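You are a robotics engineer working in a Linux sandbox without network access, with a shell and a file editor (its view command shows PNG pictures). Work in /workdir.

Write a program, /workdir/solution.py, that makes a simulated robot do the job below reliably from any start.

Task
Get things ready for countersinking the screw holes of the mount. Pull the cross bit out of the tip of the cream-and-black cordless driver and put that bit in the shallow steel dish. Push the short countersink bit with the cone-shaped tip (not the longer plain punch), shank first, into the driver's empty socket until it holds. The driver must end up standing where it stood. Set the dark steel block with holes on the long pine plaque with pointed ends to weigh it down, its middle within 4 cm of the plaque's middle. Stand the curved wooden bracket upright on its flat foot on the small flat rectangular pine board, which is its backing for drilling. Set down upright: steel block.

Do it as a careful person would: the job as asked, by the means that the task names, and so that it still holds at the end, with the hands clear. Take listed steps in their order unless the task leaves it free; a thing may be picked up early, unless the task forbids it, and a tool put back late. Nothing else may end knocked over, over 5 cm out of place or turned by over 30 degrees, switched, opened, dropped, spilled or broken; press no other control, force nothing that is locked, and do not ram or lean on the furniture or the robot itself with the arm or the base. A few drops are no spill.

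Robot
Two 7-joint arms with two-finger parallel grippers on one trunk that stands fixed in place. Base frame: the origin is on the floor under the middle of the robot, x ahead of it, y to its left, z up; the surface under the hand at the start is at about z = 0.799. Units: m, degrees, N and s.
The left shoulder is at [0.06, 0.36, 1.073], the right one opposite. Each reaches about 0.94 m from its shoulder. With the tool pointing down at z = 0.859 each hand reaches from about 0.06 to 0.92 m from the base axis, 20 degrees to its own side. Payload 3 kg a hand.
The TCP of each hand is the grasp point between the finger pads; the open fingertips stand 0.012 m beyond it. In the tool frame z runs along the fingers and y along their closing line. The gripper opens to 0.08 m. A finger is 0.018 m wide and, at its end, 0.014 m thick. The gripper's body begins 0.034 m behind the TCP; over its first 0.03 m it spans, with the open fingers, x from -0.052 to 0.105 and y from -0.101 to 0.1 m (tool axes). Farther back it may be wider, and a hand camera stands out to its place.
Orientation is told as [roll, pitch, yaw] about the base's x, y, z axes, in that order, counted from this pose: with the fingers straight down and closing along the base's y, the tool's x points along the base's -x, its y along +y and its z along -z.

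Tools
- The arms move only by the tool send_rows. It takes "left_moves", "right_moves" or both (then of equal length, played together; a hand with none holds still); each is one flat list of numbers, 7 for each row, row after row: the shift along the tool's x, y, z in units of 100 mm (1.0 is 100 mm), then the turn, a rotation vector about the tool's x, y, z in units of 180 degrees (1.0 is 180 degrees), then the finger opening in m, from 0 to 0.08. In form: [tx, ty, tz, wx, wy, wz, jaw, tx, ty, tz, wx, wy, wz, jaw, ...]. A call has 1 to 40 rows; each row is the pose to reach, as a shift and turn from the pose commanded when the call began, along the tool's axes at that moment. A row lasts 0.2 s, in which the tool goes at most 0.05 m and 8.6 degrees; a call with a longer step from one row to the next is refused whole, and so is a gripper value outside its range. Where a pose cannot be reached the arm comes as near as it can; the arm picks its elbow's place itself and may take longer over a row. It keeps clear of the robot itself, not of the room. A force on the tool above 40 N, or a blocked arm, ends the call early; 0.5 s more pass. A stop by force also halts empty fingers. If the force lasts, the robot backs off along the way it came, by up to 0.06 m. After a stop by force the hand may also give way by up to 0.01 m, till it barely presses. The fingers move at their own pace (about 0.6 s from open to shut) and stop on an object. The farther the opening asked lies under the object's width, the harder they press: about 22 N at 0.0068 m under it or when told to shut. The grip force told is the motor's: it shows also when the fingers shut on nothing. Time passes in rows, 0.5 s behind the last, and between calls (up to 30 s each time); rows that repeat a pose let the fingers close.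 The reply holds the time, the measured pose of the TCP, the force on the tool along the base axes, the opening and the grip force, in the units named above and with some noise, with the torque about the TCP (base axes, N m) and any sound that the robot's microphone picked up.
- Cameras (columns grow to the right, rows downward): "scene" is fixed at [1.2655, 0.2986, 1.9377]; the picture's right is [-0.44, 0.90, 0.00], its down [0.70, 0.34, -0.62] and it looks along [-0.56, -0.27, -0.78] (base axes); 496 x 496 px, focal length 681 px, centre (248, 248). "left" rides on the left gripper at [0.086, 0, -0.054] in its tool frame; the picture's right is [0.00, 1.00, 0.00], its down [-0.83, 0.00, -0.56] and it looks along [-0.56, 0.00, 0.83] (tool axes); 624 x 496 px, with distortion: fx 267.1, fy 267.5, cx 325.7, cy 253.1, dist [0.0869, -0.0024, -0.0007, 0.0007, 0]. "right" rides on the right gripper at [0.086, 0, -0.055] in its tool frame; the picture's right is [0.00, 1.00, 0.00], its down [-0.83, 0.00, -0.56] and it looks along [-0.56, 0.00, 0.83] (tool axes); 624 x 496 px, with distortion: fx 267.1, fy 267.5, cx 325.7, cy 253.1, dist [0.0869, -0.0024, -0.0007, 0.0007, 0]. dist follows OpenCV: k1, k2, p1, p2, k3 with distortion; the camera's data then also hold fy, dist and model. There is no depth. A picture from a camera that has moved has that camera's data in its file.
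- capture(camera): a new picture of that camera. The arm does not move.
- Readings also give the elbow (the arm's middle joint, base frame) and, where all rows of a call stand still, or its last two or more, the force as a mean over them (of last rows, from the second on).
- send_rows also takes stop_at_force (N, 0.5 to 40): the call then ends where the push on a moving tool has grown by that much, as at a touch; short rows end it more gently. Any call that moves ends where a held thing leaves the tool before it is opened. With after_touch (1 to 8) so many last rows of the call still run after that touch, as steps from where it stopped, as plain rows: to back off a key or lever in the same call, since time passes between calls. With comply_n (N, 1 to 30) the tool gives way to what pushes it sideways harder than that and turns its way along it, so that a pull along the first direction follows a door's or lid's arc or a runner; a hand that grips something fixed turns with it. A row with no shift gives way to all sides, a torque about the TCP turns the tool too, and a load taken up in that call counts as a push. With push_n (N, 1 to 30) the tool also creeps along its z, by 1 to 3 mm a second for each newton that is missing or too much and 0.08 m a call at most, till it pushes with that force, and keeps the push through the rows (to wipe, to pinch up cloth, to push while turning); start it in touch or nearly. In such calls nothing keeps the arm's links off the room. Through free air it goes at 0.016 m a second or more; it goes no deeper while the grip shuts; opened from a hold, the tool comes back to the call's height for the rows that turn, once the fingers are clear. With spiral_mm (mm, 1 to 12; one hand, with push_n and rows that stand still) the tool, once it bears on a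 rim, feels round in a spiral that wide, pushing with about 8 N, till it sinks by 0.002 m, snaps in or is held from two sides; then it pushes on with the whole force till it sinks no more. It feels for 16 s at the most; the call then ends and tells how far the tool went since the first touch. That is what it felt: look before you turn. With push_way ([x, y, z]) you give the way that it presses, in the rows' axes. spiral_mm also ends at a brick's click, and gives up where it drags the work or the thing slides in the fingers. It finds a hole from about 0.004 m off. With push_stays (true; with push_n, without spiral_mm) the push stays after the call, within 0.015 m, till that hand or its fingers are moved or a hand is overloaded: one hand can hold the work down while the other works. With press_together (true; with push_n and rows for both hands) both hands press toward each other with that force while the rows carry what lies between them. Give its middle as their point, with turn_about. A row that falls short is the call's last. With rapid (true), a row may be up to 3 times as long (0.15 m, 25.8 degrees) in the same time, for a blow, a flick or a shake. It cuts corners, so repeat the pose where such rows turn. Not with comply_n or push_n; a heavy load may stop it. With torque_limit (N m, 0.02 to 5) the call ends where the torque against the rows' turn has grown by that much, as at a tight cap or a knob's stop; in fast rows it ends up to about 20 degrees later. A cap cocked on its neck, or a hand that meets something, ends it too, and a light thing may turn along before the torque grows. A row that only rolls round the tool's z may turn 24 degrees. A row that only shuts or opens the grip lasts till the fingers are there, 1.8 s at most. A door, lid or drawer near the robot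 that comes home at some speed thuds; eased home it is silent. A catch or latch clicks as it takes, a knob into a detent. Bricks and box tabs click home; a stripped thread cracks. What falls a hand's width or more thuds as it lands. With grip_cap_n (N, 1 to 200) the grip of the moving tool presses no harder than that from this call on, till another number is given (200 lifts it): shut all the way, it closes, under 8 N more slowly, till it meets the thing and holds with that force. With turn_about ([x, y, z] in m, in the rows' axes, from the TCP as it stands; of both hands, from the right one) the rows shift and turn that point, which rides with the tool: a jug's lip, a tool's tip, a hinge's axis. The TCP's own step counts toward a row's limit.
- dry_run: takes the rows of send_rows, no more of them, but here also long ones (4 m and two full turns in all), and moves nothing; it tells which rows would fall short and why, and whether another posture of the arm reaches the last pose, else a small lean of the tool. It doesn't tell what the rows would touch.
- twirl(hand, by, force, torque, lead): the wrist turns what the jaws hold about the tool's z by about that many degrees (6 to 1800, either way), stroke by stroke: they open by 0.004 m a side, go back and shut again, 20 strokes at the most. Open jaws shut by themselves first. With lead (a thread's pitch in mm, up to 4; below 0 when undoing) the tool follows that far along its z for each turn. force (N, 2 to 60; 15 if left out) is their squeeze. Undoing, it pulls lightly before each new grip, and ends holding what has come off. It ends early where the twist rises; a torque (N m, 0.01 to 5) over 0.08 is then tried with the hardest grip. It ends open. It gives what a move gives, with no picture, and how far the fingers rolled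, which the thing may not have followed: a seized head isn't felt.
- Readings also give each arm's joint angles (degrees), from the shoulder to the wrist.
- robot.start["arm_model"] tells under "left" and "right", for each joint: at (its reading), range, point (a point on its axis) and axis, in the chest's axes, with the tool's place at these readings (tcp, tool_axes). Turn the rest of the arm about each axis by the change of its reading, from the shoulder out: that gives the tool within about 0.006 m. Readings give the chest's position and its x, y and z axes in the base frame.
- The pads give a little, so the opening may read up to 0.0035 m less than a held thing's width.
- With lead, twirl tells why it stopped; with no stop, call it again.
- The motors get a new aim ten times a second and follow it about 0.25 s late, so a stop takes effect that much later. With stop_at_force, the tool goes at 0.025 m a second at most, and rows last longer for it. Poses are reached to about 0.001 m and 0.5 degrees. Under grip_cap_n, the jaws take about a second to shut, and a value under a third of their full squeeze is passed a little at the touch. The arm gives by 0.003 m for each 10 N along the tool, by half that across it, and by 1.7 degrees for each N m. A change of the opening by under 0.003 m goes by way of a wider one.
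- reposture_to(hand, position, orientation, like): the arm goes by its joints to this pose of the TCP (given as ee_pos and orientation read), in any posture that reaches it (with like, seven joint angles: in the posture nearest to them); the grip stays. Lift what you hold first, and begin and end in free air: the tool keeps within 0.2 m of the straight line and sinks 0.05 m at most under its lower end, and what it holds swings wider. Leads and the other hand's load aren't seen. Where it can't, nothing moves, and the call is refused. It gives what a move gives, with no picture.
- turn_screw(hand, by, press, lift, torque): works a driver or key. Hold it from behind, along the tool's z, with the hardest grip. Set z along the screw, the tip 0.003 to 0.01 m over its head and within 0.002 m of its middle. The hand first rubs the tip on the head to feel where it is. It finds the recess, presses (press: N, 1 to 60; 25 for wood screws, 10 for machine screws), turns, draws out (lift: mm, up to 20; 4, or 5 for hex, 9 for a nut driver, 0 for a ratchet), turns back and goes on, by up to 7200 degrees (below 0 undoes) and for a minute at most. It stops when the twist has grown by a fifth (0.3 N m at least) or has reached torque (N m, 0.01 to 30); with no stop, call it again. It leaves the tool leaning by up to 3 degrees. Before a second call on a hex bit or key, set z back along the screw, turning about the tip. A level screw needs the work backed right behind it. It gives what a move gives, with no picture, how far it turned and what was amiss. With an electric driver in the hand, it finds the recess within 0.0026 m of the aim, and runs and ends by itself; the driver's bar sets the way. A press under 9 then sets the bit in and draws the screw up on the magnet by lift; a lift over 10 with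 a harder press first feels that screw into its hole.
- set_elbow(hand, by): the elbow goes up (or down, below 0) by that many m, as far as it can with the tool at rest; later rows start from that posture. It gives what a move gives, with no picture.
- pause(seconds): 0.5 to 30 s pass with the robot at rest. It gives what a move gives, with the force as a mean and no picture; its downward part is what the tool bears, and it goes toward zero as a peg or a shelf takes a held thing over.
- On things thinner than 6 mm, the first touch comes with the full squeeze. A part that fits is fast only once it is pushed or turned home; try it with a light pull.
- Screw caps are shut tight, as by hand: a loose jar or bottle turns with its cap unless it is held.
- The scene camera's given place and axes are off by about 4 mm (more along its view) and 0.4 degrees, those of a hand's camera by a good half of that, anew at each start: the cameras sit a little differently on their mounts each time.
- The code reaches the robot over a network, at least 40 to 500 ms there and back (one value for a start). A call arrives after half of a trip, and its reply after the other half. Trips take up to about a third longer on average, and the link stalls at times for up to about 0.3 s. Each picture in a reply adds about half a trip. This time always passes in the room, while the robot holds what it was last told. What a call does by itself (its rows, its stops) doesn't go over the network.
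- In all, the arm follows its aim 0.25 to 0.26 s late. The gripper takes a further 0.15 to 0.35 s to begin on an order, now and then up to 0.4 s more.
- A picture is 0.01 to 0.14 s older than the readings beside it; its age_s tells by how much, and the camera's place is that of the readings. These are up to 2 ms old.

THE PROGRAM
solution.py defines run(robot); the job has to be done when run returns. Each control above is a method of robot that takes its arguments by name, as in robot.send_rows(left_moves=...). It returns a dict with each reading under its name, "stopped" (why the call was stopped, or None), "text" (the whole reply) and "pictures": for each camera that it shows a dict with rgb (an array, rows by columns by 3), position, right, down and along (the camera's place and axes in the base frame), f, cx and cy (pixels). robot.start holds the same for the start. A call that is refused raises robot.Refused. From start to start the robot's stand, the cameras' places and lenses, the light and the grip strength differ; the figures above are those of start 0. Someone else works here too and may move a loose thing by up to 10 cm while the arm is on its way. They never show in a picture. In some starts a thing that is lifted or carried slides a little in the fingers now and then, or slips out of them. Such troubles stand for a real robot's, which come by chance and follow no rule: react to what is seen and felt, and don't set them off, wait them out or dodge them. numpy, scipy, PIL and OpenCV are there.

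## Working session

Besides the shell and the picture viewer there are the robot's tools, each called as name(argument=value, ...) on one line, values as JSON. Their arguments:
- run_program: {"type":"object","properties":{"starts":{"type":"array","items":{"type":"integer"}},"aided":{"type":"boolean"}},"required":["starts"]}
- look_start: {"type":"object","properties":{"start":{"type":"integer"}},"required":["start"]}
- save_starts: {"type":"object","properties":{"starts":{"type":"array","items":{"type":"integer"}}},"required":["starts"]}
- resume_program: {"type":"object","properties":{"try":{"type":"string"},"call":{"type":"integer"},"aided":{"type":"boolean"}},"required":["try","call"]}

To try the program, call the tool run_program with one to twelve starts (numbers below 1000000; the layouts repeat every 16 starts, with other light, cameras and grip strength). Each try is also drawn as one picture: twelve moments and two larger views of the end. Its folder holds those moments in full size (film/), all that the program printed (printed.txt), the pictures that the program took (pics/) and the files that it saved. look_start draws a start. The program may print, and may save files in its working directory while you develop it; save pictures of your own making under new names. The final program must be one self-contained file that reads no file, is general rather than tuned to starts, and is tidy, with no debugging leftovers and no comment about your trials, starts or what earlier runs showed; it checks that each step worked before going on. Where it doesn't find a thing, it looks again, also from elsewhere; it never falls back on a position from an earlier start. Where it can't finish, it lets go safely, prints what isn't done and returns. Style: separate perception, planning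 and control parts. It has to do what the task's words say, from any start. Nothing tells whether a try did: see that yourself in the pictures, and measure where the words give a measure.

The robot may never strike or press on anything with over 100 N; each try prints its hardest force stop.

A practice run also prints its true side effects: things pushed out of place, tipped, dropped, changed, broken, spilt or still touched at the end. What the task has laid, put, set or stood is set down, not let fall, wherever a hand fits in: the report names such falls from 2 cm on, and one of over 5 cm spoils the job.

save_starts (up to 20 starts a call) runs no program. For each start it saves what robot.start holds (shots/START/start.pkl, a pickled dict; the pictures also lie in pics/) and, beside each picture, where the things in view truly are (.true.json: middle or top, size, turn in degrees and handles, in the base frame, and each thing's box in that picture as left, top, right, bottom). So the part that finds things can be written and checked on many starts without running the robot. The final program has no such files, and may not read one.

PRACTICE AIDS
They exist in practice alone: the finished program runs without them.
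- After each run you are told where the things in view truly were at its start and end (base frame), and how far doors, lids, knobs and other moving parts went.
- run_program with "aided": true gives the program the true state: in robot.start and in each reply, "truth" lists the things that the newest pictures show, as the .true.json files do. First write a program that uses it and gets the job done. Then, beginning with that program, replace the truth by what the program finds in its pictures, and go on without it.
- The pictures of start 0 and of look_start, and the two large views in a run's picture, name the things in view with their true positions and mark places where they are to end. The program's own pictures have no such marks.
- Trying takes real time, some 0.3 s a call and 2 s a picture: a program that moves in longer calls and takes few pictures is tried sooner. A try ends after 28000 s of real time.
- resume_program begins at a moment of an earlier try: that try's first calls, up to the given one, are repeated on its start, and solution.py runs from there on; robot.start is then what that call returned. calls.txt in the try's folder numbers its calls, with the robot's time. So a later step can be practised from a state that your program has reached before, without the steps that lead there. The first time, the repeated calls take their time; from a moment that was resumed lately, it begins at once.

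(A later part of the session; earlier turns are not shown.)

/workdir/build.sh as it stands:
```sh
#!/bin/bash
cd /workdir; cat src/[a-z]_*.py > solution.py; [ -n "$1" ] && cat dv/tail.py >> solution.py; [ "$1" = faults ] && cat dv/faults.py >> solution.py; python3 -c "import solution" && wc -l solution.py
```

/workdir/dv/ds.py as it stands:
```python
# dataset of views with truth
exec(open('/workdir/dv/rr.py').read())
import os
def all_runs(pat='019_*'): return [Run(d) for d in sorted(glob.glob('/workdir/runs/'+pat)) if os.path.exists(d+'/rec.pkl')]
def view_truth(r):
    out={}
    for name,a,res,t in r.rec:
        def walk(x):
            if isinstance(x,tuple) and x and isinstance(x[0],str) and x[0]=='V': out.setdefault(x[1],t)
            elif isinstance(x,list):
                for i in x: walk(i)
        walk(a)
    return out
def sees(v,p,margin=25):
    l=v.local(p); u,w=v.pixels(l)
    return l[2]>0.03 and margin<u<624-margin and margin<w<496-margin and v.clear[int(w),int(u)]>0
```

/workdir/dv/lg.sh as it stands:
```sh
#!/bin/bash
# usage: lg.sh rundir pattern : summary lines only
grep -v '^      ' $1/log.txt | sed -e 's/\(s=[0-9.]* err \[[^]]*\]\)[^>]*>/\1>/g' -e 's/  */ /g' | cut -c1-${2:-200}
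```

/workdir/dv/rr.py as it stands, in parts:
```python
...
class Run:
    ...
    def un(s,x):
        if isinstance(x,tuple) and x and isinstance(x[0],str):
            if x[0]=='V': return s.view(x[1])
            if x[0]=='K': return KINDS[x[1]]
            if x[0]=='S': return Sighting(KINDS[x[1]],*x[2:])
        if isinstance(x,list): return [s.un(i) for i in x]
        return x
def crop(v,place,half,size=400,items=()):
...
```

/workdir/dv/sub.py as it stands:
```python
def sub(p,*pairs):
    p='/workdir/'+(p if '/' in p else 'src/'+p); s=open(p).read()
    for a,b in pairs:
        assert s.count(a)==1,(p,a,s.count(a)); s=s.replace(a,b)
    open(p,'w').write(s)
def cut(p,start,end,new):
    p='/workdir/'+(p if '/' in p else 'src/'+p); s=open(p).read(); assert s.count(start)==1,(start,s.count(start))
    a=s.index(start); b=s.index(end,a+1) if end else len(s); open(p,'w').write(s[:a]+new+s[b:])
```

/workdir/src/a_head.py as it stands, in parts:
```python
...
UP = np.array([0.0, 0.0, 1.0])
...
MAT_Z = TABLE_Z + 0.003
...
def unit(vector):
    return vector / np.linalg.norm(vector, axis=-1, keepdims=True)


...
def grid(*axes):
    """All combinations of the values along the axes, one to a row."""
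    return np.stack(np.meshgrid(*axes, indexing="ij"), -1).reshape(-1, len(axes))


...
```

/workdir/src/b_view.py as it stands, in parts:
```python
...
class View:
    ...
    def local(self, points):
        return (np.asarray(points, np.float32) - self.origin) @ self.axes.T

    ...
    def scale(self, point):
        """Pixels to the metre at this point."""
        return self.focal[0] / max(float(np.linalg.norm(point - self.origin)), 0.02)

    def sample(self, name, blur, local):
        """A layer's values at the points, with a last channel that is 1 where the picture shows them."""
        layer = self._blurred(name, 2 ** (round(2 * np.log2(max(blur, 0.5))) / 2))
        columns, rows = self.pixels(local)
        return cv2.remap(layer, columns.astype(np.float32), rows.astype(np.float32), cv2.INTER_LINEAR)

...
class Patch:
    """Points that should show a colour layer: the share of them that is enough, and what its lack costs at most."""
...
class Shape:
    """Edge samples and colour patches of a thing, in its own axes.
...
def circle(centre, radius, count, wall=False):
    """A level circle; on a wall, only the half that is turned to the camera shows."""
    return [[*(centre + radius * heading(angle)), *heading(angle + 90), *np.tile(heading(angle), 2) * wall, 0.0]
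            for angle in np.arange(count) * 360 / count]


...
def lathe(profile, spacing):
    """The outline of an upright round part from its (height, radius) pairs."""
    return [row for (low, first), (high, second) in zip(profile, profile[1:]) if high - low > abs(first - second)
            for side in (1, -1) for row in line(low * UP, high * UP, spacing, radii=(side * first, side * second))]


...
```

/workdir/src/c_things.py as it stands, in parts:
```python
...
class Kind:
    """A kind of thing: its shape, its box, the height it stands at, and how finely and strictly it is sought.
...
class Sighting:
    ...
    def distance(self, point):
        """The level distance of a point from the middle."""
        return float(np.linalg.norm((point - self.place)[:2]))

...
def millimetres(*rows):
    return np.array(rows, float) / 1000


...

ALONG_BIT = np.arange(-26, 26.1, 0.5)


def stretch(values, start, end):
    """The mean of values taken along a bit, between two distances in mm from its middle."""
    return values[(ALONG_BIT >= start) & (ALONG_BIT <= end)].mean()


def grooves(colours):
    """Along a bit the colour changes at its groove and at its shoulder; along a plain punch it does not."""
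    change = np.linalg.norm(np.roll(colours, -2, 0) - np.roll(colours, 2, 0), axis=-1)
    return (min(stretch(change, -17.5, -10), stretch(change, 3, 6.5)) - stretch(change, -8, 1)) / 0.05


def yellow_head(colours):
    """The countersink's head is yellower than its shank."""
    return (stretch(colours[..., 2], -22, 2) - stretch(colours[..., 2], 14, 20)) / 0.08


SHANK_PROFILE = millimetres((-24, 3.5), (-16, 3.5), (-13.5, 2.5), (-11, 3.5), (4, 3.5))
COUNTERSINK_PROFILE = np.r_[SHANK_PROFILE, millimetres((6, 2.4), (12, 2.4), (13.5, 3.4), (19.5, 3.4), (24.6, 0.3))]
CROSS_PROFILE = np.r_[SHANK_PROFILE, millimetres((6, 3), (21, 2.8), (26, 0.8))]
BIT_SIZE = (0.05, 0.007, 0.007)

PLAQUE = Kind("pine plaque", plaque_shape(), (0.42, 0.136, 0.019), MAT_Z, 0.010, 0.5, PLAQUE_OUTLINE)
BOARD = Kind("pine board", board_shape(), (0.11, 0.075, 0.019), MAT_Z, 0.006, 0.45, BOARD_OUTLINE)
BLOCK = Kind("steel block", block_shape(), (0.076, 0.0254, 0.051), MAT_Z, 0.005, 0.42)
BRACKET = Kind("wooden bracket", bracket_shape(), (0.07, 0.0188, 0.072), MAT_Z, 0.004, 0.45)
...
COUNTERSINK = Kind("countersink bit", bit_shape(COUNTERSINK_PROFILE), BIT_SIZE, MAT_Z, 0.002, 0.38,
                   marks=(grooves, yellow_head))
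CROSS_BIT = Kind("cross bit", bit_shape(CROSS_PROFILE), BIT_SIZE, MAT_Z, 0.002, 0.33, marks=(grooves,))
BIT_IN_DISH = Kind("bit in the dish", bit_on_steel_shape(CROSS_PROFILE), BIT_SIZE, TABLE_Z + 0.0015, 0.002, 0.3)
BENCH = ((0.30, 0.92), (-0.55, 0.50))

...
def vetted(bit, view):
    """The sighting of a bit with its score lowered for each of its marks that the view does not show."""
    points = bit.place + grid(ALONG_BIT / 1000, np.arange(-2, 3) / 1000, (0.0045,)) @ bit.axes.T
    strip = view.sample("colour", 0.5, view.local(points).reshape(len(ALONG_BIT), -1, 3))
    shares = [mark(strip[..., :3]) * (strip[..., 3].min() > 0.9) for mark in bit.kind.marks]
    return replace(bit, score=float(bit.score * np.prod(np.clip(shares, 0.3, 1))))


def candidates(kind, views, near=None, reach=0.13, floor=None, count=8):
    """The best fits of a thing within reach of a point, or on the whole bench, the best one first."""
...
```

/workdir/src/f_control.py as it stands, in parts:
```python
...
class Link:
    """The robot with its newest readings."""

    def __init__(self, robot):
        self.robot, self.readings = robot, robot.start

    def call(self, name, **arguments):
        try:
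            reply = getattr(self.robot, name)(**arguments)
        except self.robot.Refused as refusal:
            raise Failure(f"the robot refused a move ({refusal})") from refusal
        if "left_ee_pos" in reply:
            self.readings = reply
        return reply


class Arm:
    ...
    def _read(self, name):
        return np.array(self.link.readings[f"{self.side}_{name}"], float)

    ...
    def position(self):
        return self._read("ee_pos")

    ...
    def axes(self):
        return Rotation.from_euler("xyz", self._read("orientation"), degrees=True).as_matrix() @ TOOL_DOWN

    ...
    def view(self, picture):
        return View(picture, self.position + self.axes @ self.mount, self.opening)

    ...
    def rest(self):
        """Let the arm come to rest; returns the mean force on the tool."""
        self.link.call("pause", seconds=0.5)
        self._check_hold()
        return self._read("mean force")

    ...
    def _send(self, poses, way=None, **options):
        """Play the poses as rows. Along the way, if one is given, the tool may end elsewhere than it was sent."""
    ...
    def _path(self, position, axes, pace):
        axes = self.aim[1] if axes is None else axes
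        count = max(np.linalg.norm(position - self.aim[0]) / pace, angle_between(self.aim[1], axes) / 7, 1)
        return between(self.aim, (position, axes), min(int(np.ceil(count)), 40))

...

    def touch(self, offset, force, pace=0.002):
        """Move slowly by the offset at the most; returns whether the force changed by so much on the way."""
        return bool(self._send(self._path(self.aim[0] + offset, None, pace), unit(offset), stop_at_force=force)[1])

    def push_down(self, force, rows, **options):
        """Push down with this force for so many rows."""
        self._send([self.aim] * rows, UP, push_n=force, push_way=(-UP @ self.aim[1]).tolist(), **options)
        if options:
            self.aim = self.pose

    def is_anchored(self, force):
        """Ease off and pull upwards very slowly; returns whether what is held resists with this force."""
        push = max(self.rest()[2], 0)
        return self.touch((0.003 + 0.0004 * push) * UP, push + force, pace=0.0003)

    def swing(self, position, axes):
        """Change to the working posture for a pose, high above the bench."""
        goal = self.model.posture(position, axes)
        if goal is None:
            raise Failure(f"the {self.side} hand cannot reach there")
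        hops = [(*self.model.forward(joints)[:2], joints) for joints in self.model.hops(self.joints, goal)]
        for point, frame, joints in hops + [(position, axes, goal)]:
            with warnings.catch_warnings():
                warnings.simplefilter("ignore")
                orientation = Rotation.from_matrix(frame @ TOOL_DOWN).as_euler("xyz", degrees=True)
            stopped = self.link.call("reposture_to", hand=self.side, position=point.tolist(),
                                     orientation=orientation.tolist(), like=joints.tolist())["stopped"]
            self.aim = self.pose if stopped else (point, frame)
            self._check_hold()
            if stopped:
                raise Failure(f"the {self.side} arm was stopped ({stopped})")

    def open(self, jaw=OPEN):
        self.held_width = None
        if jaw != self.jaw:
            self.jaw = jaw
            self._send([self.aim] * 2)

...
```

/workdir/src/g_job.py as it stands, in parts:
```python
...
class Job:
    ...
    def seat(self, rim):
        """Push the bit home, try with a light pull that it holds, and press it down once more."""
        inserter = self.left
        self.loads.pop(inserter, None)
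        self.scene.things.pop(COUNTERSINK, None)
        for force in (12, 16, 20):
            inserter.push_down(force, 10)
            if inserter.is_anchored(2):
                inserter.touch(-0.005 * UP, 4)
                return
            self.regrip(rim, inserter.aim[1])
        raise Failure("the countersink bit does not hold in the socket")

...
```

```bash
cd /workdir && cat > /tmp/v.py <<'EOF'
exec(open('/workdir/dv/ds.py').read())
r=Run('023_start50'); ims=[]
for n in ('088_right','091_right','095_right'):
    ims.append(crop(r.view(n),np.array([0.622,-0.221,0.82]),0.09,400))
r=Run('023_start52'); ns=[n for n in r.meta if int(n[:3])>135][:12]; print(ns)
ns=[n for n in ns if sees(r.view(n),np.array([0.651,-0.069,0.82]))][:3]; print(ns)
for n in ns: ims.append(crop(r.view(n),np.array([0.651,-0.069,0.82]),0.09,400))
cv2.imwrite('/workdir/view/a.png',np.vstack([np.hstack(ims[:3]),np.hstack(ims[3:])])[...,::-1])
r=Run('023_start50'); print([t.get('cross bit') for n,a,res,t in r.rec][-1])
EOF
python3 /tmp/v.py; bash dv/lg.sh runs/023_start52 170 | awk '/INJECT drop/{f=1} f' | head -12;  bash dv/lg.sh runs/023_start53 190 | awk '/INJECTED/{f=1} f' | grep -v "> clear_hands\|> survey" | head -60 | grep -v "sightings.*V[0-9]*_left, V" | cut -c1-170
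```

```text
['148_left', '152_right', '157_left', '160_left', '164_left', '168_left', '172_left', '175_left', '178_left', '182_left', '187_left', '191_left']
['148_left', '152_right', '160_left']
{'name': 'cross bit', 'centre': [0.622, -0.221, 0.827], 'size': [0.006, 0.007, 0.05], 'yaw': -90.0, 'tilt': 0, 'foot_top_z': [0.802, 0.852]}
INJECT drop countersink bit [ 0.6503 -0.0606 1.15 ] 2
Trouble while trying to push the countersink bit into the socket: the left hand lost what it held.
[131 247.8] > clear_hands 
[145 272.7] > survey 
[153 286.8] > locate countersink bit left
[160 301.4] recognise countersink bit [V157_left, V160_left] [0.6735 0.1066 0.802 ] -> None (1.5s)
[164 308.5] sightings countersink bit [V164_left] -> [<countersink bit [ 0.6525 -0.0775 0.802 ] -71 s=0.51 err [ 1.5 -8.5]>, <countersink bit [ 0.7625 -0.1893 0.802 ] -17
[172 322.2] recognise countersink bit [V168_left, V172_left] [ 0.6525 -0.0775 0.802 ] -> None (2.9s)
[178 333.0] recognise countersink bit [V175_left, V178_left] [ 0.7625 -0.1893 0.802 ] -> None (2.6s)
[187 348.8] recognise countersink bit [V182_left, V187_left] [0.6773 0.252 0.802 ] -> None (2.1s)
[191 357.7] sightings countersink bit [V191_left] -> [<countersink bit [0.7818 0.0033 0.802 ] -92 s=0.49 err [130.8 72.3]>, <countersink bit [0.6813 0.2509 0.802 ] -177 s
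[198 371.2] recognise countersink bit [V195_left, V198_left] [0.7818 0.0033 0.802 ] -> <countersink bit [0.7847 0.0043 0.802 ] -87 s=0.47 err [133.7 73.3]> (1.5s)
INJECTED
[128 231.9] > reach_over left <countersink bit [0.6709 0.0581 0.802 ] 106 s=0.67 err [-97.1 24.1]> [0.008 0. 0.012] [180] 0.024
[133 239.5] recognise countersink bit [V133_left] [0.6709 0.0581 0.802 ] 0.06 -> None (0.4s)
Trouble while trying to push the countersink bit into the socket: the countersink bit is no longer where it was.
[152 273.8] > locate countersink bit left
[159 289.0] recognise countersink bit [V156_left, V159_left] [0.6709 0.0581 0.802 ] -> None (1.7s)
[163 295.7] sightings countersink bit [V163_left] -> [<countersink bit [ 0.7141 -0.2447 0.802 ] 18 s=0.53 err [ -53.9 -278.7]>, <countersink bit [0.7683 0.0312 0.802 ] -9
[170 307.4] recognise countersink bit [V167_left, V170_left] [ 0.7141 -0.2447 0.802 ] -> None (3.5s)
[177 320.9] recognise countersink bit [V174_left, V177_left] [0.7683 0.0312 0.802 ] -> None (1.6s)
[188 339.1] recognise countersink bit [V185_left, V188_left] [ 0.7643 -0.2402 0.802 ] -> None (2.4s)
[192 345.4] sightings countersink bit [V192_left] -> [<countersink bit [0.7674 0.0364 0.802 ] 8 s=0.51 err [-0.6 2.4]>, <countersink bit [0.7676 0.0378 0.802 ] -166 s=0.4
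[195 351.8] sightings countersink bit [V195_left] -> [<countersink bit [ 0.4423 -0.0613 0.802 ] -55 s=0.56 err [-325.7 -95.3]>, <countersink bit [0.7553 0.3533 0.802 ] 17
[202 363.8] recognise countersink bit [V199_left, V202_left] [ 0.4423 -0.0613 0.802 ] -> None (1.5s)
[210 376.3] recognise countersink bit [V207_left, V210_left] [0.7553 0.3533 0.802 ] -> None (1.2s)
[214 385.2] sightings countersink bit [V214_left] -> [<countersink bit [ 0.4419 -0.0598 0.802 ] -55 s=0.60 err [-326.1 -93.8]>, <countersink bit [ 0.7817 -0.162 0.802 ] 8
[221 398.1] recognise countersink bit [V218_left, V221_left] [ 0.7817 -0.162 0.802 ] -> None (1.3s)
[229 412.4] recognise countersink bit [V225_left, V229_left] [ 0.6199 -0.0608 0.802 ] -> None (1.3s)
[233 419.9] sightings countersink bit [V233_left] -> [<countersink bit [0.767 0.0264 0.802 ] -28 s=0.54 err [-1. -7.6]>, <countersink bit [0.7584 0.3543 0.802 ] -179 s=0.
[240 430.9] recognise countersink bit [V237_left, V240_left] [0.6283 0.1881 0.802 ] -> None (2.3s)
[244 439.3] sightings countersink bit [V244_left] -> [<countersink bit [0.3982 0.0758 0.802 ] -1 s=0.50 err [-369.8 41.8]>, <countersink bit [0.4664 0.02 0.802 ] 77 s=0.4
[251 450.8] recognise countersink bit [V248_left, V251_left] [0.3982 0.0758 0.802 ] -> None (1.5s)
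[257 458.3] recognise countersink bit [V254_left, V257_left] [0.4664 0.02 0.802 ] -> None (1.6s)
Trouble while trying to push the countersink bit into the socket: the countersink bit is nowhere to be seen.
[268 481.5] > locate countersink bit left
[276 497.0] recognise countersink bit [V273_left, V276_left] [0.6709 0.0581 0.802 ] -> None (1.3s)
[280 503.6] sightings countersink bit [V280_left] -> [<countersink bit [ 0.7142 -0.2444 0.802 ] 17 s=0.53 err [ -53.8 -278.4]>, <countersink bit [ 0.7644 -0.2398 0.802 ] 
[287 515.3] recognise countersink bit [V284_left, V287_left] [ 0.7142 -0.2444 0.802 ] -> None (2.9s)
[293 527.4] recognise countersink bit [V290_left, V293_left] [ 0.7644 -0.2398 0.802 ] -> None (2.2s)
[300 539.5] recognise countersink bit [V297_left, V300_left] [0.7684 0.0311 0.802 ] -> <countersink bit [0.7712 0.0361 0.802 ] -174 s=0.43 err [3.2 2.1]> (2.2s)
[300 539.5] > hold_driver right 0.1464 [70, 80, 60, 90]
[306 549.6] recognise cordless driver [V306_right] [ 0.6491 -0.1712 0.802 ] -> <cordless driver [ 0.6483 -0.17 0.802 ] 0 s=0.72 err [-1.7 0. ]> (0.1s)
[306 549.6] button_azimuth [V306_right] <cordless driver [ 0.6483 -0.17 0.802 ] 0 s=0.72 err [-1.7 0. ]> -> -100 (0.0s)
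[310 553.9] recognise cordless driver [V310_right] [ 0.6483 -0.17 0.802 ] 0.06 -> <cordless driver [ 0.6489 -0.1709 0.802 ] 0 s=0.71 err [-1.1 -0.9]> (0.1s)
[313 556.8] recognise cordless driver [V310_right, V313_right] [ 0.6489 -0.1709 0.802 ] 0.06 -> <cordless driver [ 0.6492 -0.171 0.802 ] 0 s=0.67 err [-0.8 -1. ]> (0.2s)
[317 563.6] socket_rim [V317_right] [ 0.6492 -0.171 1.0142] -> [[ 0.6493 -0.1704 1.0142], 0.4912] (0.0s)
[317 563.6] > pick_bit left <countersink bit [0.7712 0.0361 0.802 ] -174 s=0.43 err [3.2 2.1]> [180]
[317 563.6] > reach_over left <countersink bit [0.7712 0.0361 0.802 ] -174 s=0.43 err [3.2 2.1]> [0.008 0. 0.012] [180] 0.024
[322 569.1] recognise countersink bit [V322_left] [0.7712 0.0361 0.802 ] 0.06 -> <countersink bit [0.7648 0.0371 0.802 ] -165 s=0.32 err [-3.2 3.1]> (0.4s)
[327 577.4] > insert [ 0.6493 -0.1704 1.0142] [-0.0321 0. 0.0088] [-90, -70, -110, -80]
[347 602.3] shank_in_hand [V341_right, V344_right, V347_right] [[[ 0.6312 -0.1552 1.0571], R], [[ 0.6661 -0.1673 1.0569], R], [[ 0.6497 -0.1618 1.0568], R]] [-0.0321 0. 0
Trouble while trying to push the countersink bit into the socket: the countersink bit does not show in the hand.
[348 605.1] > put_down left [0.757 0.0353 0.8144] R
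[379 660.3] > locate countersink bit left
[386 674.9] recognise countersink bit [V383_left, V386_left] [0.7648 0.0371 0.802 ] -> <countersink bit [0.7664 0.0449 0.802 ] -151 s=0.35 err [-0.6 3.9]> (1.4s)
[386 674.9] > hold_driver right 0.1464 [70, 80, 60, 90]
[392 684.6] recognise cordless driver [V392_right] [ 0.6492 -0.171 0.802 ] -> <cordless driver [ 0.6477 -0.1703 0.802 ] 0 s=0.72 err [-1.3 -0.3]> (0.1s)
[392 684.6] button_azimuth [V392_right] <cordless driver [ 0.6477 -0.1703 0.802 ] 0 s=0.72 err [-1.3 -0.3]> -> -100 (0.0s)
[396 689.1] recognise cordless driver [V396_right] [ 0.6477 -0.1703 0.802 ] 0.06 -> <cordless driver [ 0.6488 -0.1702 0.802 ] 0 s=0.70 err [-0.2 -0.2]> (0.1s)
[399 692.4] recognise cordless driver [V396_right, V399_right] [ 0.6488 -0.1702 0.802 ] 0.06 -> <cordless driver [ 0.6486 -0.1708 0.802 ] 0 s=0.67 err [-0.4 -0.8]> (0.2s)
[403 698.8] socket_rim [V403_right] [ 0.6486 -0.1708 1.0142] -> [[ 0.6488 -0.1701 1.0142], 0.3768] (0.0s)
[403 698.8] > pick_bit left <countersink bit [0.7664 0.0449 0.802 ] -151 s=0.35 err [-0.6 3.9]> [180]
[403 698.8] > reach_over left <countersink bit [0.7664 0.0449 0.802 ] -151 s=0.35 err [-0.6 3.9]> [0.008 0. 0.012] [180] 0.024
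[408 705.4] recognise countersink bit [V408_left] [0.7664 0.0449 0.802 ] 0.06 -> <countersink bit [0.767 0.0454 0.802 ] -149 s=0.35 err [0. 4.4]> (0.4s)
[413 713.3] > insert [ 0.6488 -0.1701 1.0142] [-0.0318 0. 0.0088] [-90, -70, -110, -80]
[433 738.0] shank_in_hand [V427_right, V430_right, V433_right] [[[ 0.6331 -0.1549 1.0563], R], [[ 0.6666 -0.1666 1.0576], R], [[ 0.6491 -0.1621 1.0571], R]] [-0.0318 0. 0
[436 751.0] > seat [ 0.6488 -0.1701 1.0142]
[439 760.8] is_anchored left 2 -> False (11.4s)
[439 760.8] > regrip [ 0.6488 -0.1701 1.0142] R
[445 776.6] is_anchored left 2 -> False (9.5s)
[445 776.6] > regrip [ 0.6488 -0.1701 1.0142] R
```

View /workdir/view/a.png

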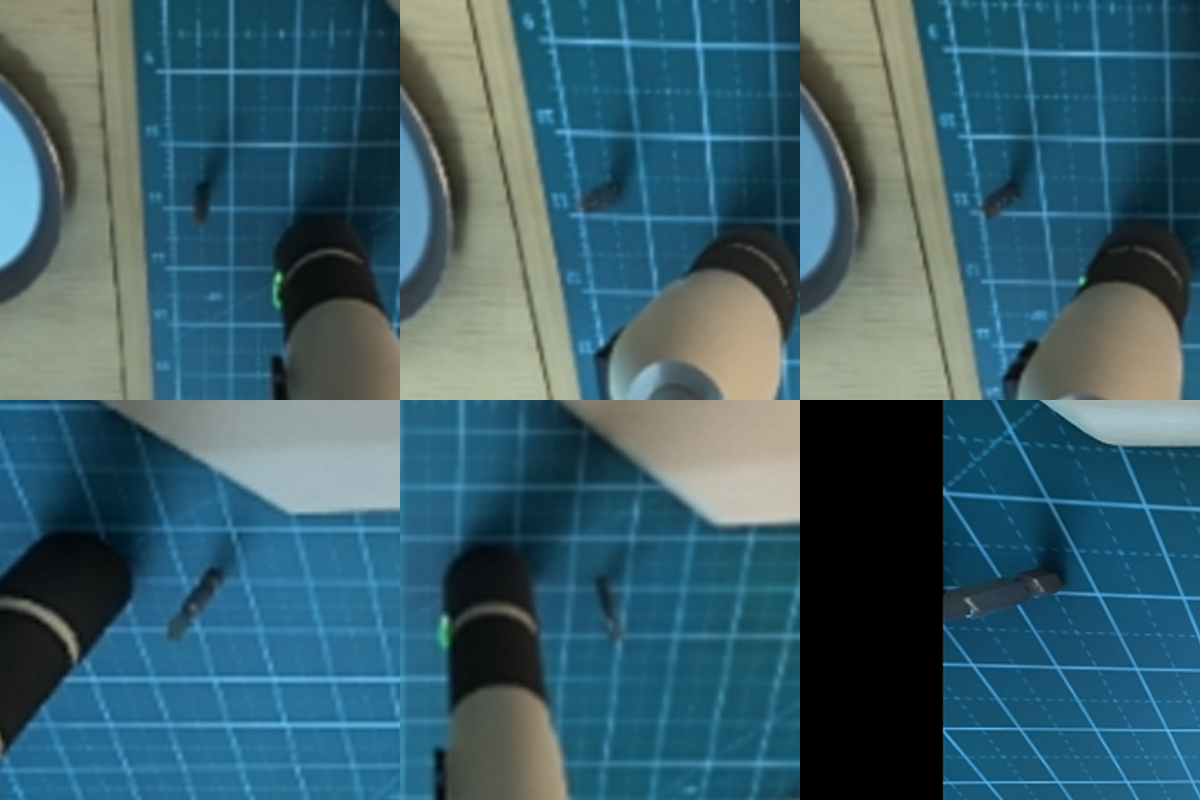

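```bash
cd /workdir && cat > /tmp/v.py <<'EOF'
exec(open('/workdir/dv/ds.py').read())
r=Run('023_start53'); ims=[]
for n in ('156_left','159_left','174_left','177_left','297_left','322_left','383_left','408_left'):
    v=r.view(n); p=np.array([0.768,0.034,0.805]); ims.append(crop(v,p,0.045,300)); print(n,v.origin,round(v.scale(p)))
r=Run('023_start52')
for n in ('195_left','198_left'): ims.append(crop(r.view(n),np.array([0.7847,0.0043,0.805]),0.06,300))
r=Run('023_start53')
for n in ('163_left','192_left'): ims.append(crop(r.view(n),p,0.12,300))
cv2.imwrite('/workdir/view/a.png',np.vstack([np.hstack(ims[i:i+4]) for i in (0,4,8)])[...,::-1])
print([t.get('countersink bit') for n,a,res,t in r.rec][45])
EOF
python3 /tmp/v.py; bash dv/lg.sh runs/023_start54 190 | grep -B22 "steel block is nowhere" | head -14 | cut -c1-180
```

```text
156_left [0.5516 0.0993 0.9519] 991
159_left [0.6102 0.0191 0.9523] 1234
174_left [0.6444 0.0744 0.9525] 1358
177_left [0.6792 0.0069 0.9517] 1538
297_left [0.646  0.0714 0.9556] 1353
322_left [0.6916 0.0311 0.9101] 2055
383_left [0.6443 0.078  0.9541] 1344
408_left [0.6936 0.009  0.9082] 2060
{'name': 'countersink bit', 'centre': [0.768, 0.034, 0.815], 'size': [0.006, 0.007, 0.048], 'yaw': 176.0, 'tilt': 123, 'foot_top_z': [0.799, 0.831]}
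[493 833.1] > regrip [ 0.6985 -0.1707 1.0142] R
Trouble while trying to push the countersink bit into the socket: the countersink bit does not hold in the socket.
[496 836.6] > clear_hands 
[509 857.6] > survey 
[517 869.2] > set_on steel block pine plaque 0.025
[517 869.2] > locate pine plaque left
[524 881.1] recognise pine plaque [V521_left, V524_left] [0.5869 0.0513 0.802 ] -> <pine plaque [0.5871 0.051 0.802 ] 93 s=0.78 err [-0.9 2. ]> (0.7s)
INJECT after pine plaque [0.0, 0.09, 0]
[524 881.1] > locate steel block left
[531 889.6] recognise steel block [V528_left, V531_left] [0.6491 0.2178 0.802 ] -> None (0.4s)
[535 894.0] sightings steel block [V535_left] -> [] (0.2s)
[538 897.4] sightings steel block [V538_left] -> [] (0.2s)
[541 901.8] sightings steel block [V541_left] -> [<steel block [ 0.3279 -0.0928 0.802 ] 1 s=0.27 err [-324.1 -310.8]>, <steel block [ 0.3275 -0.0626 0.802 ] 1 s=0.27 err [-324.5 -2
[548 909.8] recognise steel block [V545_left, V548_left] [ 0.3279 -0.0928 0.802 ] -> None (0.7s)
```

View /workdir/view/a.png

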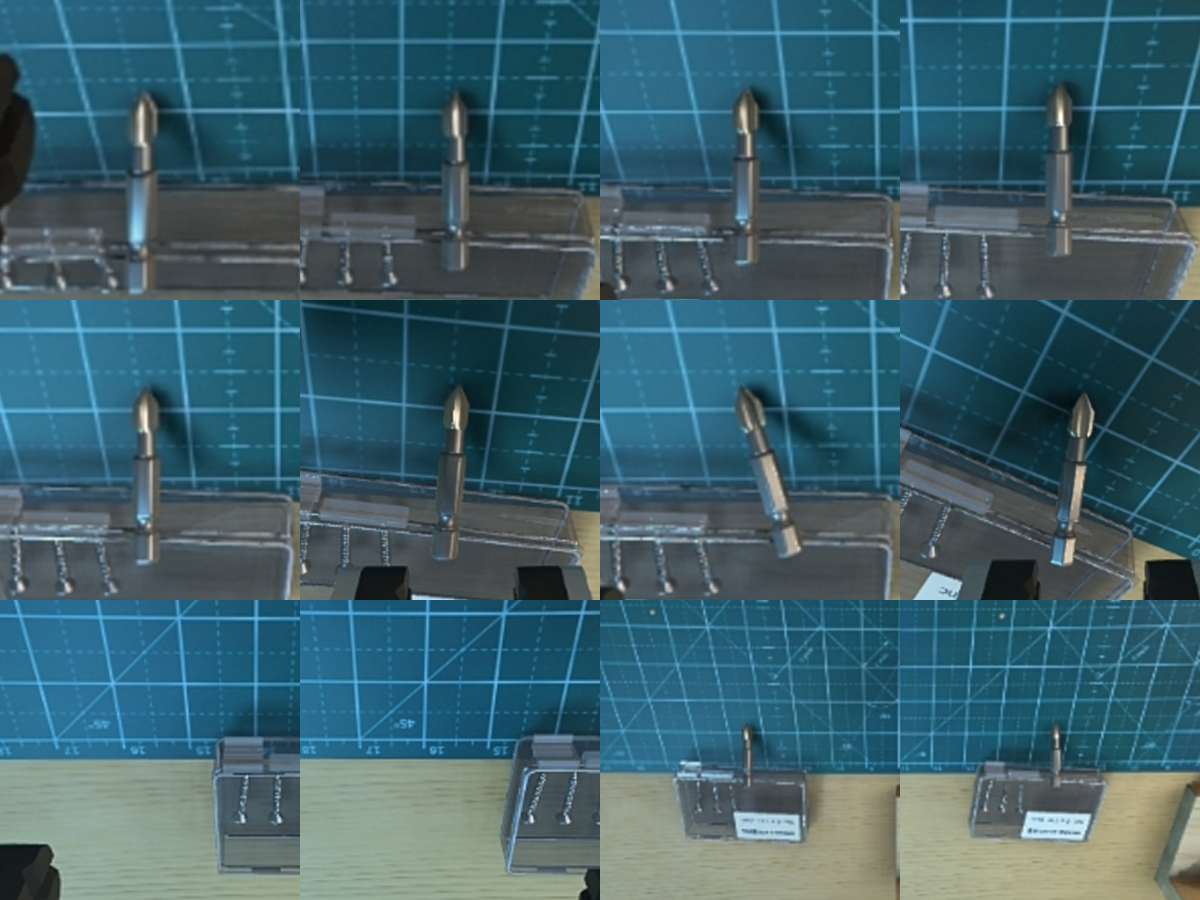

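```bash
cd /workdir && cat > /tmp/e5.py <<'EOF'
exec(open('/workdir/dv/sub.py').read())
# pull test
sub('f_control.py',('''    """The robot with its newest readings."""

    def __init__(self, robot):
        self.robot, self.readings = robot, robot.start
''','''    """The robot with its newest readings and the sounds that it has heard."""

    def __init__(self, robot):
        self.robot, self.readings, self.heard = robot, robot.start, ""
'''),('''            self.readings = reply
        return reply
''','''            self.readings = reply
        self.heard += " ".join(row for row in reply["text"].splitlines() if row.startswith("heard"))
        return reply
'''))
cut('f_control.py','    def touch(self','    def push_down','''    def touch(self, offset, force):
        """Move slowly by the offset at the most; returns whether the force grew by so much on the way."""
        return bool(self._send(self._path(self.aim[0] + offset, None, 0.002), unit(offset), stop_at_force=force)[1])

''')
cut('f_control.py','    def is_anchored','    def swing','''    def is_anchored(self, force):
        """Ease off and pull upwards, little by little; returns whether what is held resists with this force.

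        What comes loose with a pop has resisted too.
        """
        seated, self.link.heard = self.position[2], ""
        for _ in range(12):
            pull = -min(self._read("force")[2], self.rest()[2])
            if pull > force or "pop" in self.link.heard:
                return True
            if self.position[2] > seated + 0.004:
                break
            self.touch(max(0.0003 * (force - pull), 0.0006) * UP, 20)
        return False

''')
sub('g_job.py',("is_anchored(2)","is_anchored(2.5)"))
# marks
cut('c_things.py','ALONG_BIT = ','SHANK_PROFILE =','''ALONG_BIT = np.arange(-26, 26.1, 0.5)
ACROSS_BIT = np.array([-10, -9, -8, -2, -1, 0, 1, 2, 8, 9, 10])


def stretch(values, start, end):
    """The mean of values sampled over a bit's body, between two distances in mm from its middle."""
    return values[(ALONG_BIT >= start) & (ALONG_BIT <= end)][:, abs(ACROSS_BIT) < 3].mean()


def grooves(colours):
    """Along a bit the colour changes at its groove and at its shoulder; along a plain punch it does not."""
    change = np.linalg.norm(np.roll(colours, -2, 0) - np.roll(colours, 2, 0), axis=-1)
    return (min(stretch(change, -17.5, -10), stretch(change, 3, 6.5)) - stretch(change, -8, 1)) / 0.05


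def even_ground(colours):
    """Both sides of a bit have the same hue; those of the mat's border do not."""
    left, right = (np.median(colours[:, side * ACROSS_BIT > 3, 1:], (0, 1)) for side in (1, -1))
    return 0.25 / (np.linalg.norm(left - right) + 1e-6)


def yellow_head(colours):
    """The countersink's head is yellower than its shank."""
    return (stretch(colours[..., 2], -22, 2) - stretch(colours[..., 2], 14, 20)) / 0.08


''')
sub('c_things.py',("marks=(grooves, yellow_head))","marks=(grooves, even_ground, yellow_head))"),("0.33, marks=(grooves,))","0.33,\n                 marks=(grooves, even_ground))"),
("grid(ALONG_BIT / 1000, np.arange(-2, 3) / 1000, (0.0045,)) @ bit.axes.T","grid(ALONG_BIT, ACROSS_BIT, (4.5,)) / 1000 @ bit.axes.T"),
("(strip[..., 3].min() > 0.9)","(strip[:, abs(ACROSS_BIT) < 3, 3].min() > 0.9)"))
EOF
python3 /tmp/e5.py; ./build.sh; cat > dv/evmarks.py <<'EOF'
exec(open('/workdir/dv/ds.py').read())
import multiprocessing as mp, collections
cv2.setNumThreads(1)
exec(sys.argv[2] if len(sys.argv)>2 else '')
def job(d):
    r=Run(d); out=[]; seen=collections.Counter()
    for name,a,res,t in r.rec:
        if not(name=='sightings' and a[1][1] in('countersink bit','cross bit') and len(a)>3 and a[3] is not None): continue
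        near=a[3]; v=r.un(a[2])[0]; key=(tuple(np.round(near[:2]/0.03)),tuple(np.round(v.origin/0.03))); seen[key]+=1
        if seen[key]>1: continue
        for K in (COUNTERSINK,CROSS_BIT):
          for fl in (MAT_Z,):
            for s in candidates(K,[v],near,0.13,fl):
                if s.score<0.3: continue
                pts=s.place + grid(ALONG_BIT, ACROSS_BIT, (4.5,)) / 1000 @ s.axes.T
                strip=v.sample("colour",0.5,v.local(pts).reshape(len(ALONG_BIT),-1,3))
                lab='other'
                for n,l in (('countersink bit','cs'),('cross bit','cross'),('centre punch','punch')):
                    e=t.get(n)
                    if e and s.distance(np.array(e['centre']))<(0.04 if l=='punch' else 0.03): lab=l if l=='punch' else l+('' if s.distance(np.array(e['centre']))<0.005 and 80<e.get('tilt',90)<100 else ' near')
                out.append((K.name[:5]+':'+lab,vetted(s,v).score,s.score,*[float(m(strip[...,:3])) for m in (grooves,even_ground,yellow_head)],d[-8:],v.num,tuple(s.place[:2].round(3).tolist()),round(s.yaw)))
    return out
with mp.Pool(2) as p: R=sum(p.map(job,[r.d for r in all_runs(sys.argv[1])],1),[])
pickle.dump(R,open('/tmp/marks.pkl','wb'))
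G=collections.defaultdict(list)
for x in R: G[x[0]].append(x)
for k,g in sorted(G.items()):
    g.sort(key=lambda x:-x[1]); print(k,len(g),np.round(np.percentile([x[1] for x in g],[50,90,100]),2),'even',np.round(np.percentile([x[4] for x in g],[0,10,50]),2))
    if 'other' in k or 'punch' in k:
        for x in g[:4]: print('    ',np.round(x[1:6],2),x[6:])
EOF
time python3 dv/evmarks.py '02[03]_*'
```

```text
1397 solution.py
count:cross 2 [0.03 0.04 0.04] even [27.65 28.46 31.68]
count:cross near 2 [0.11 0.17 0.18] even [ 3.18  5.87 16.62]
count:cs 100 [0.05 0.6  0.74] even [1.26 1.42 3.72]
count:cs near 120 [0.04 0.1  0.35] even [0.3  1.39 3.21]
count:other 284 [0.03 0.05 0.2 ] even [0.21 0.23 0.29]
     [0.2  0.32 2.03 6.55 0.62] ('_start50', '239_left', (0.575, 0.227), -57)
     [0.15 0.3  0.49 1.18 2.96] ('_start50', '171_left', (0.736, -0.244), -168)
     [0.15 0.5  1.18 0.24 2.19] ('_start50', '228_left', (0.784, 0.335), -81)
     [0.14 0.47 2.03 0.24 1.03] ('_start52', '198_left', (0.785, 0.004), -87)
count:punch 32 [0.04 0.06 0.11] even [0.27 0.29 1.92]
     [0.11 0.35 0.31 1.26 1.04] ('_start53', '254_left', (0.441, -0.06), 121)
     [ 0.11  0.38 -0.34  0.94  1.86] ('_start50', '154_left', (0.444, -0.06), 115)
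     [0.09 0.33 0.09 0.89 1.91] ('_start53', '202_left', (0.443, -0.061), 115)
     [ 0.06  0.65 -0.03  7.98 -1.01] ('_start53', '257_left', (0.445, -0.059), -47)
cross:cross 1 [0.11 0.11 0.11] even [27.65 27.65 27.65]
cross:cross near 2 [0.16 0.19 0.19] even [ 3.56  6.3  17.28]
cross:cs 100 [0.17 0.61 0.66] even [1.35 1.44 3.55]
cross:cs near 142 [0.14 0.3  0.37] even [0.3  1.22 2.9 ]
cross:other 356 [0.04 0.11 0.35] even [0.2  0.23 0.3 ]
     [0.35 0.35 2.06 6.42 0.56] ('_start50', '239_left', (0.575, 0.227), -57)
     [ 0.17  0.58  0.   22.19 -0.12] ('_start50', '260_left', (0.677, -0.228), -180)
     [ 0.17  0.56  1.68  0.21 -0.38] ('_start50', '228_left', (0.782, 0.334), -91)
     [0.16 0.52 1.52 0.26 0.11] ('_start50', '366_left', (0.784, -0.046), -90)
cross:punch 37 [0.11 0.18 0.21] even [0.27 0.29 1.09]
     [ 0.21  0.7   0.02  4.73 -0.98] ('_start53', '257_left', (0.444, -0.06), -48)
     [ 0.19  0.63 -0.04  2.45 -1.27] ('_start50', '154_left', (0.446, -0.058), -47)
     [ 0.18  0.49  0.37  2.31 -0.35] ('_start53', '254_left', (0.443, -0.06), -53)
     [ 0.18  0.59 -0.34  7.31 -0.54] ('_start19', '100_left', (0.493, -0.061), -51)
real	0m44.951s
user	1m26.939s
sys	0m0.536s
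```

```bash
cd /workdir && cat > /tmp/e6.py <<'EOF'
exec(open('/workdir/dv/sub.py').read())
sub('c_things.py',('''ALONG_BIT = np.arange''','''def bit_on_end_shape():
    edges = lathe(millimetres((0, 3.4), (28, 3.4), (45, 2.9)), 0.002) + circle(0 * UP, 0.0034, 12, wall=True)
    around = Patch("plain", grid((-0.009, 0.009), (-0.009, 0.009), (0.01, 0.035)), enough=0.6)
    return Shape(edges, [Patch("spot", np.outer(np.linspace(0.004, 0.044, 8), UP)), around], 0, "edges")


ALONG_BIT = np.arange'''),
('''BENCH = (''','''BIT_ON_END = Kind("bit on its end", bit_on_end_shape(), BIT_SIZE[::-1], MAT_Z, 0.002, 0.35)
BENCH = ('''))
EOF
python3 /tmp/e6.py; cat > dv/evend.py <<'EOF'
exec(open('/workdir/dv/ds.py').read())
import multiprocessing as mp, collections
cv2.setNumThreads(1)
exec(sys.argv[2] if len(sys.argv)>2 else '')
def job(d):
    r=Run(d); out=[]; seen=collections.Counter(); last=None
    for name,a,res,t in r.rec:
        if not(name=='sightings' and a[1][1] in('countersink bit','cross bit') and len(a)>3 and a[3] is not None): continue
        near=a[3]; n=a[2][0][1]
        if last and np.allclose(last[1],near) and 0<int(n[:3])-int(last[0][:3])<6 and n[4:]==last[0][4:]:
            views=[r.view(last[0]),r.view(n)]; key=(tuple(np.round(near[:2]/0.02)),n[4:]); seen[key]+=1
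            if seen[key]<2:
                T=[np.array(e['centre']) for k,e in t.items() if k.endswith(' bit') and e.get('tilt',90)<10 and e['centre'][2]<0.85]
                F=candidates(BIT_ON_END,views,near,0.13)
                for c in T:
                    if abs(c[:2]-near[:2]).max()<0.12:
                        g=[s for s in F if s.distance(c)<0.006]; out.append(('true',round(g[0].score,2) if g else 0,round(g[0].distance(c)*1000,1) if g else 0,d[-8:],n,[bool(sees(v,c)) for v in views]))
                g=[s for s in F if all(s.distance(c)>0.006 for c in T)]
                if g: out.append(('false',round(g[0].score,2),g[0].place[:2].round(3).tolist(),d[-8:],n))
        last=(n,near)
    return out
with mp.Pool(2) as p: R=sum(p.map(job,[r.d for r in all_runs(sys.argv[1])],1),[])
for x in R:
    if x[0]=='true': print(x)
F=sorted([x for x in R if x[0]=='false'],key=lambda x:-x[1]); print(len(F))
for x in F[:8]: print(x)
EOF
time python3 dv/evend.py '023_*'
```

```text
('true', 0.54, 1.5, '_start50', '091_right', [True, True])
('true', 0.54, 0.4, '_start50', '211_left', [True, True])
('true', 0.5, 0.3, '_start50', '265_left', [True, True])
('true', 0.5, 1.4, '_start52', '172_left', [True, True])
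40
('false', 0.61, [0.431, -0.045], '_start53', '257_left')
('false', 0.53, [0.429, -0.042], '_start53', '251_left')
('false', 0.49, [0.648, 0.219], '_start50', '255_left')
('false', 0.39, [0.752, 0.035], '_start53', '177_left')
('false', 0.35, [0.609, -0.214], '_start50', '211_left')
('false', 0.35, [0.707, -0.217], '_start53', '170_left')
('false', 0.34, [0.613, 0.185], '_start53', '240_left')
('false', 0.33, [0.688, -0.163], '_start52', '178_left')
real	0m10.381s
user	0m17.866s
sys	0m0.689s
```

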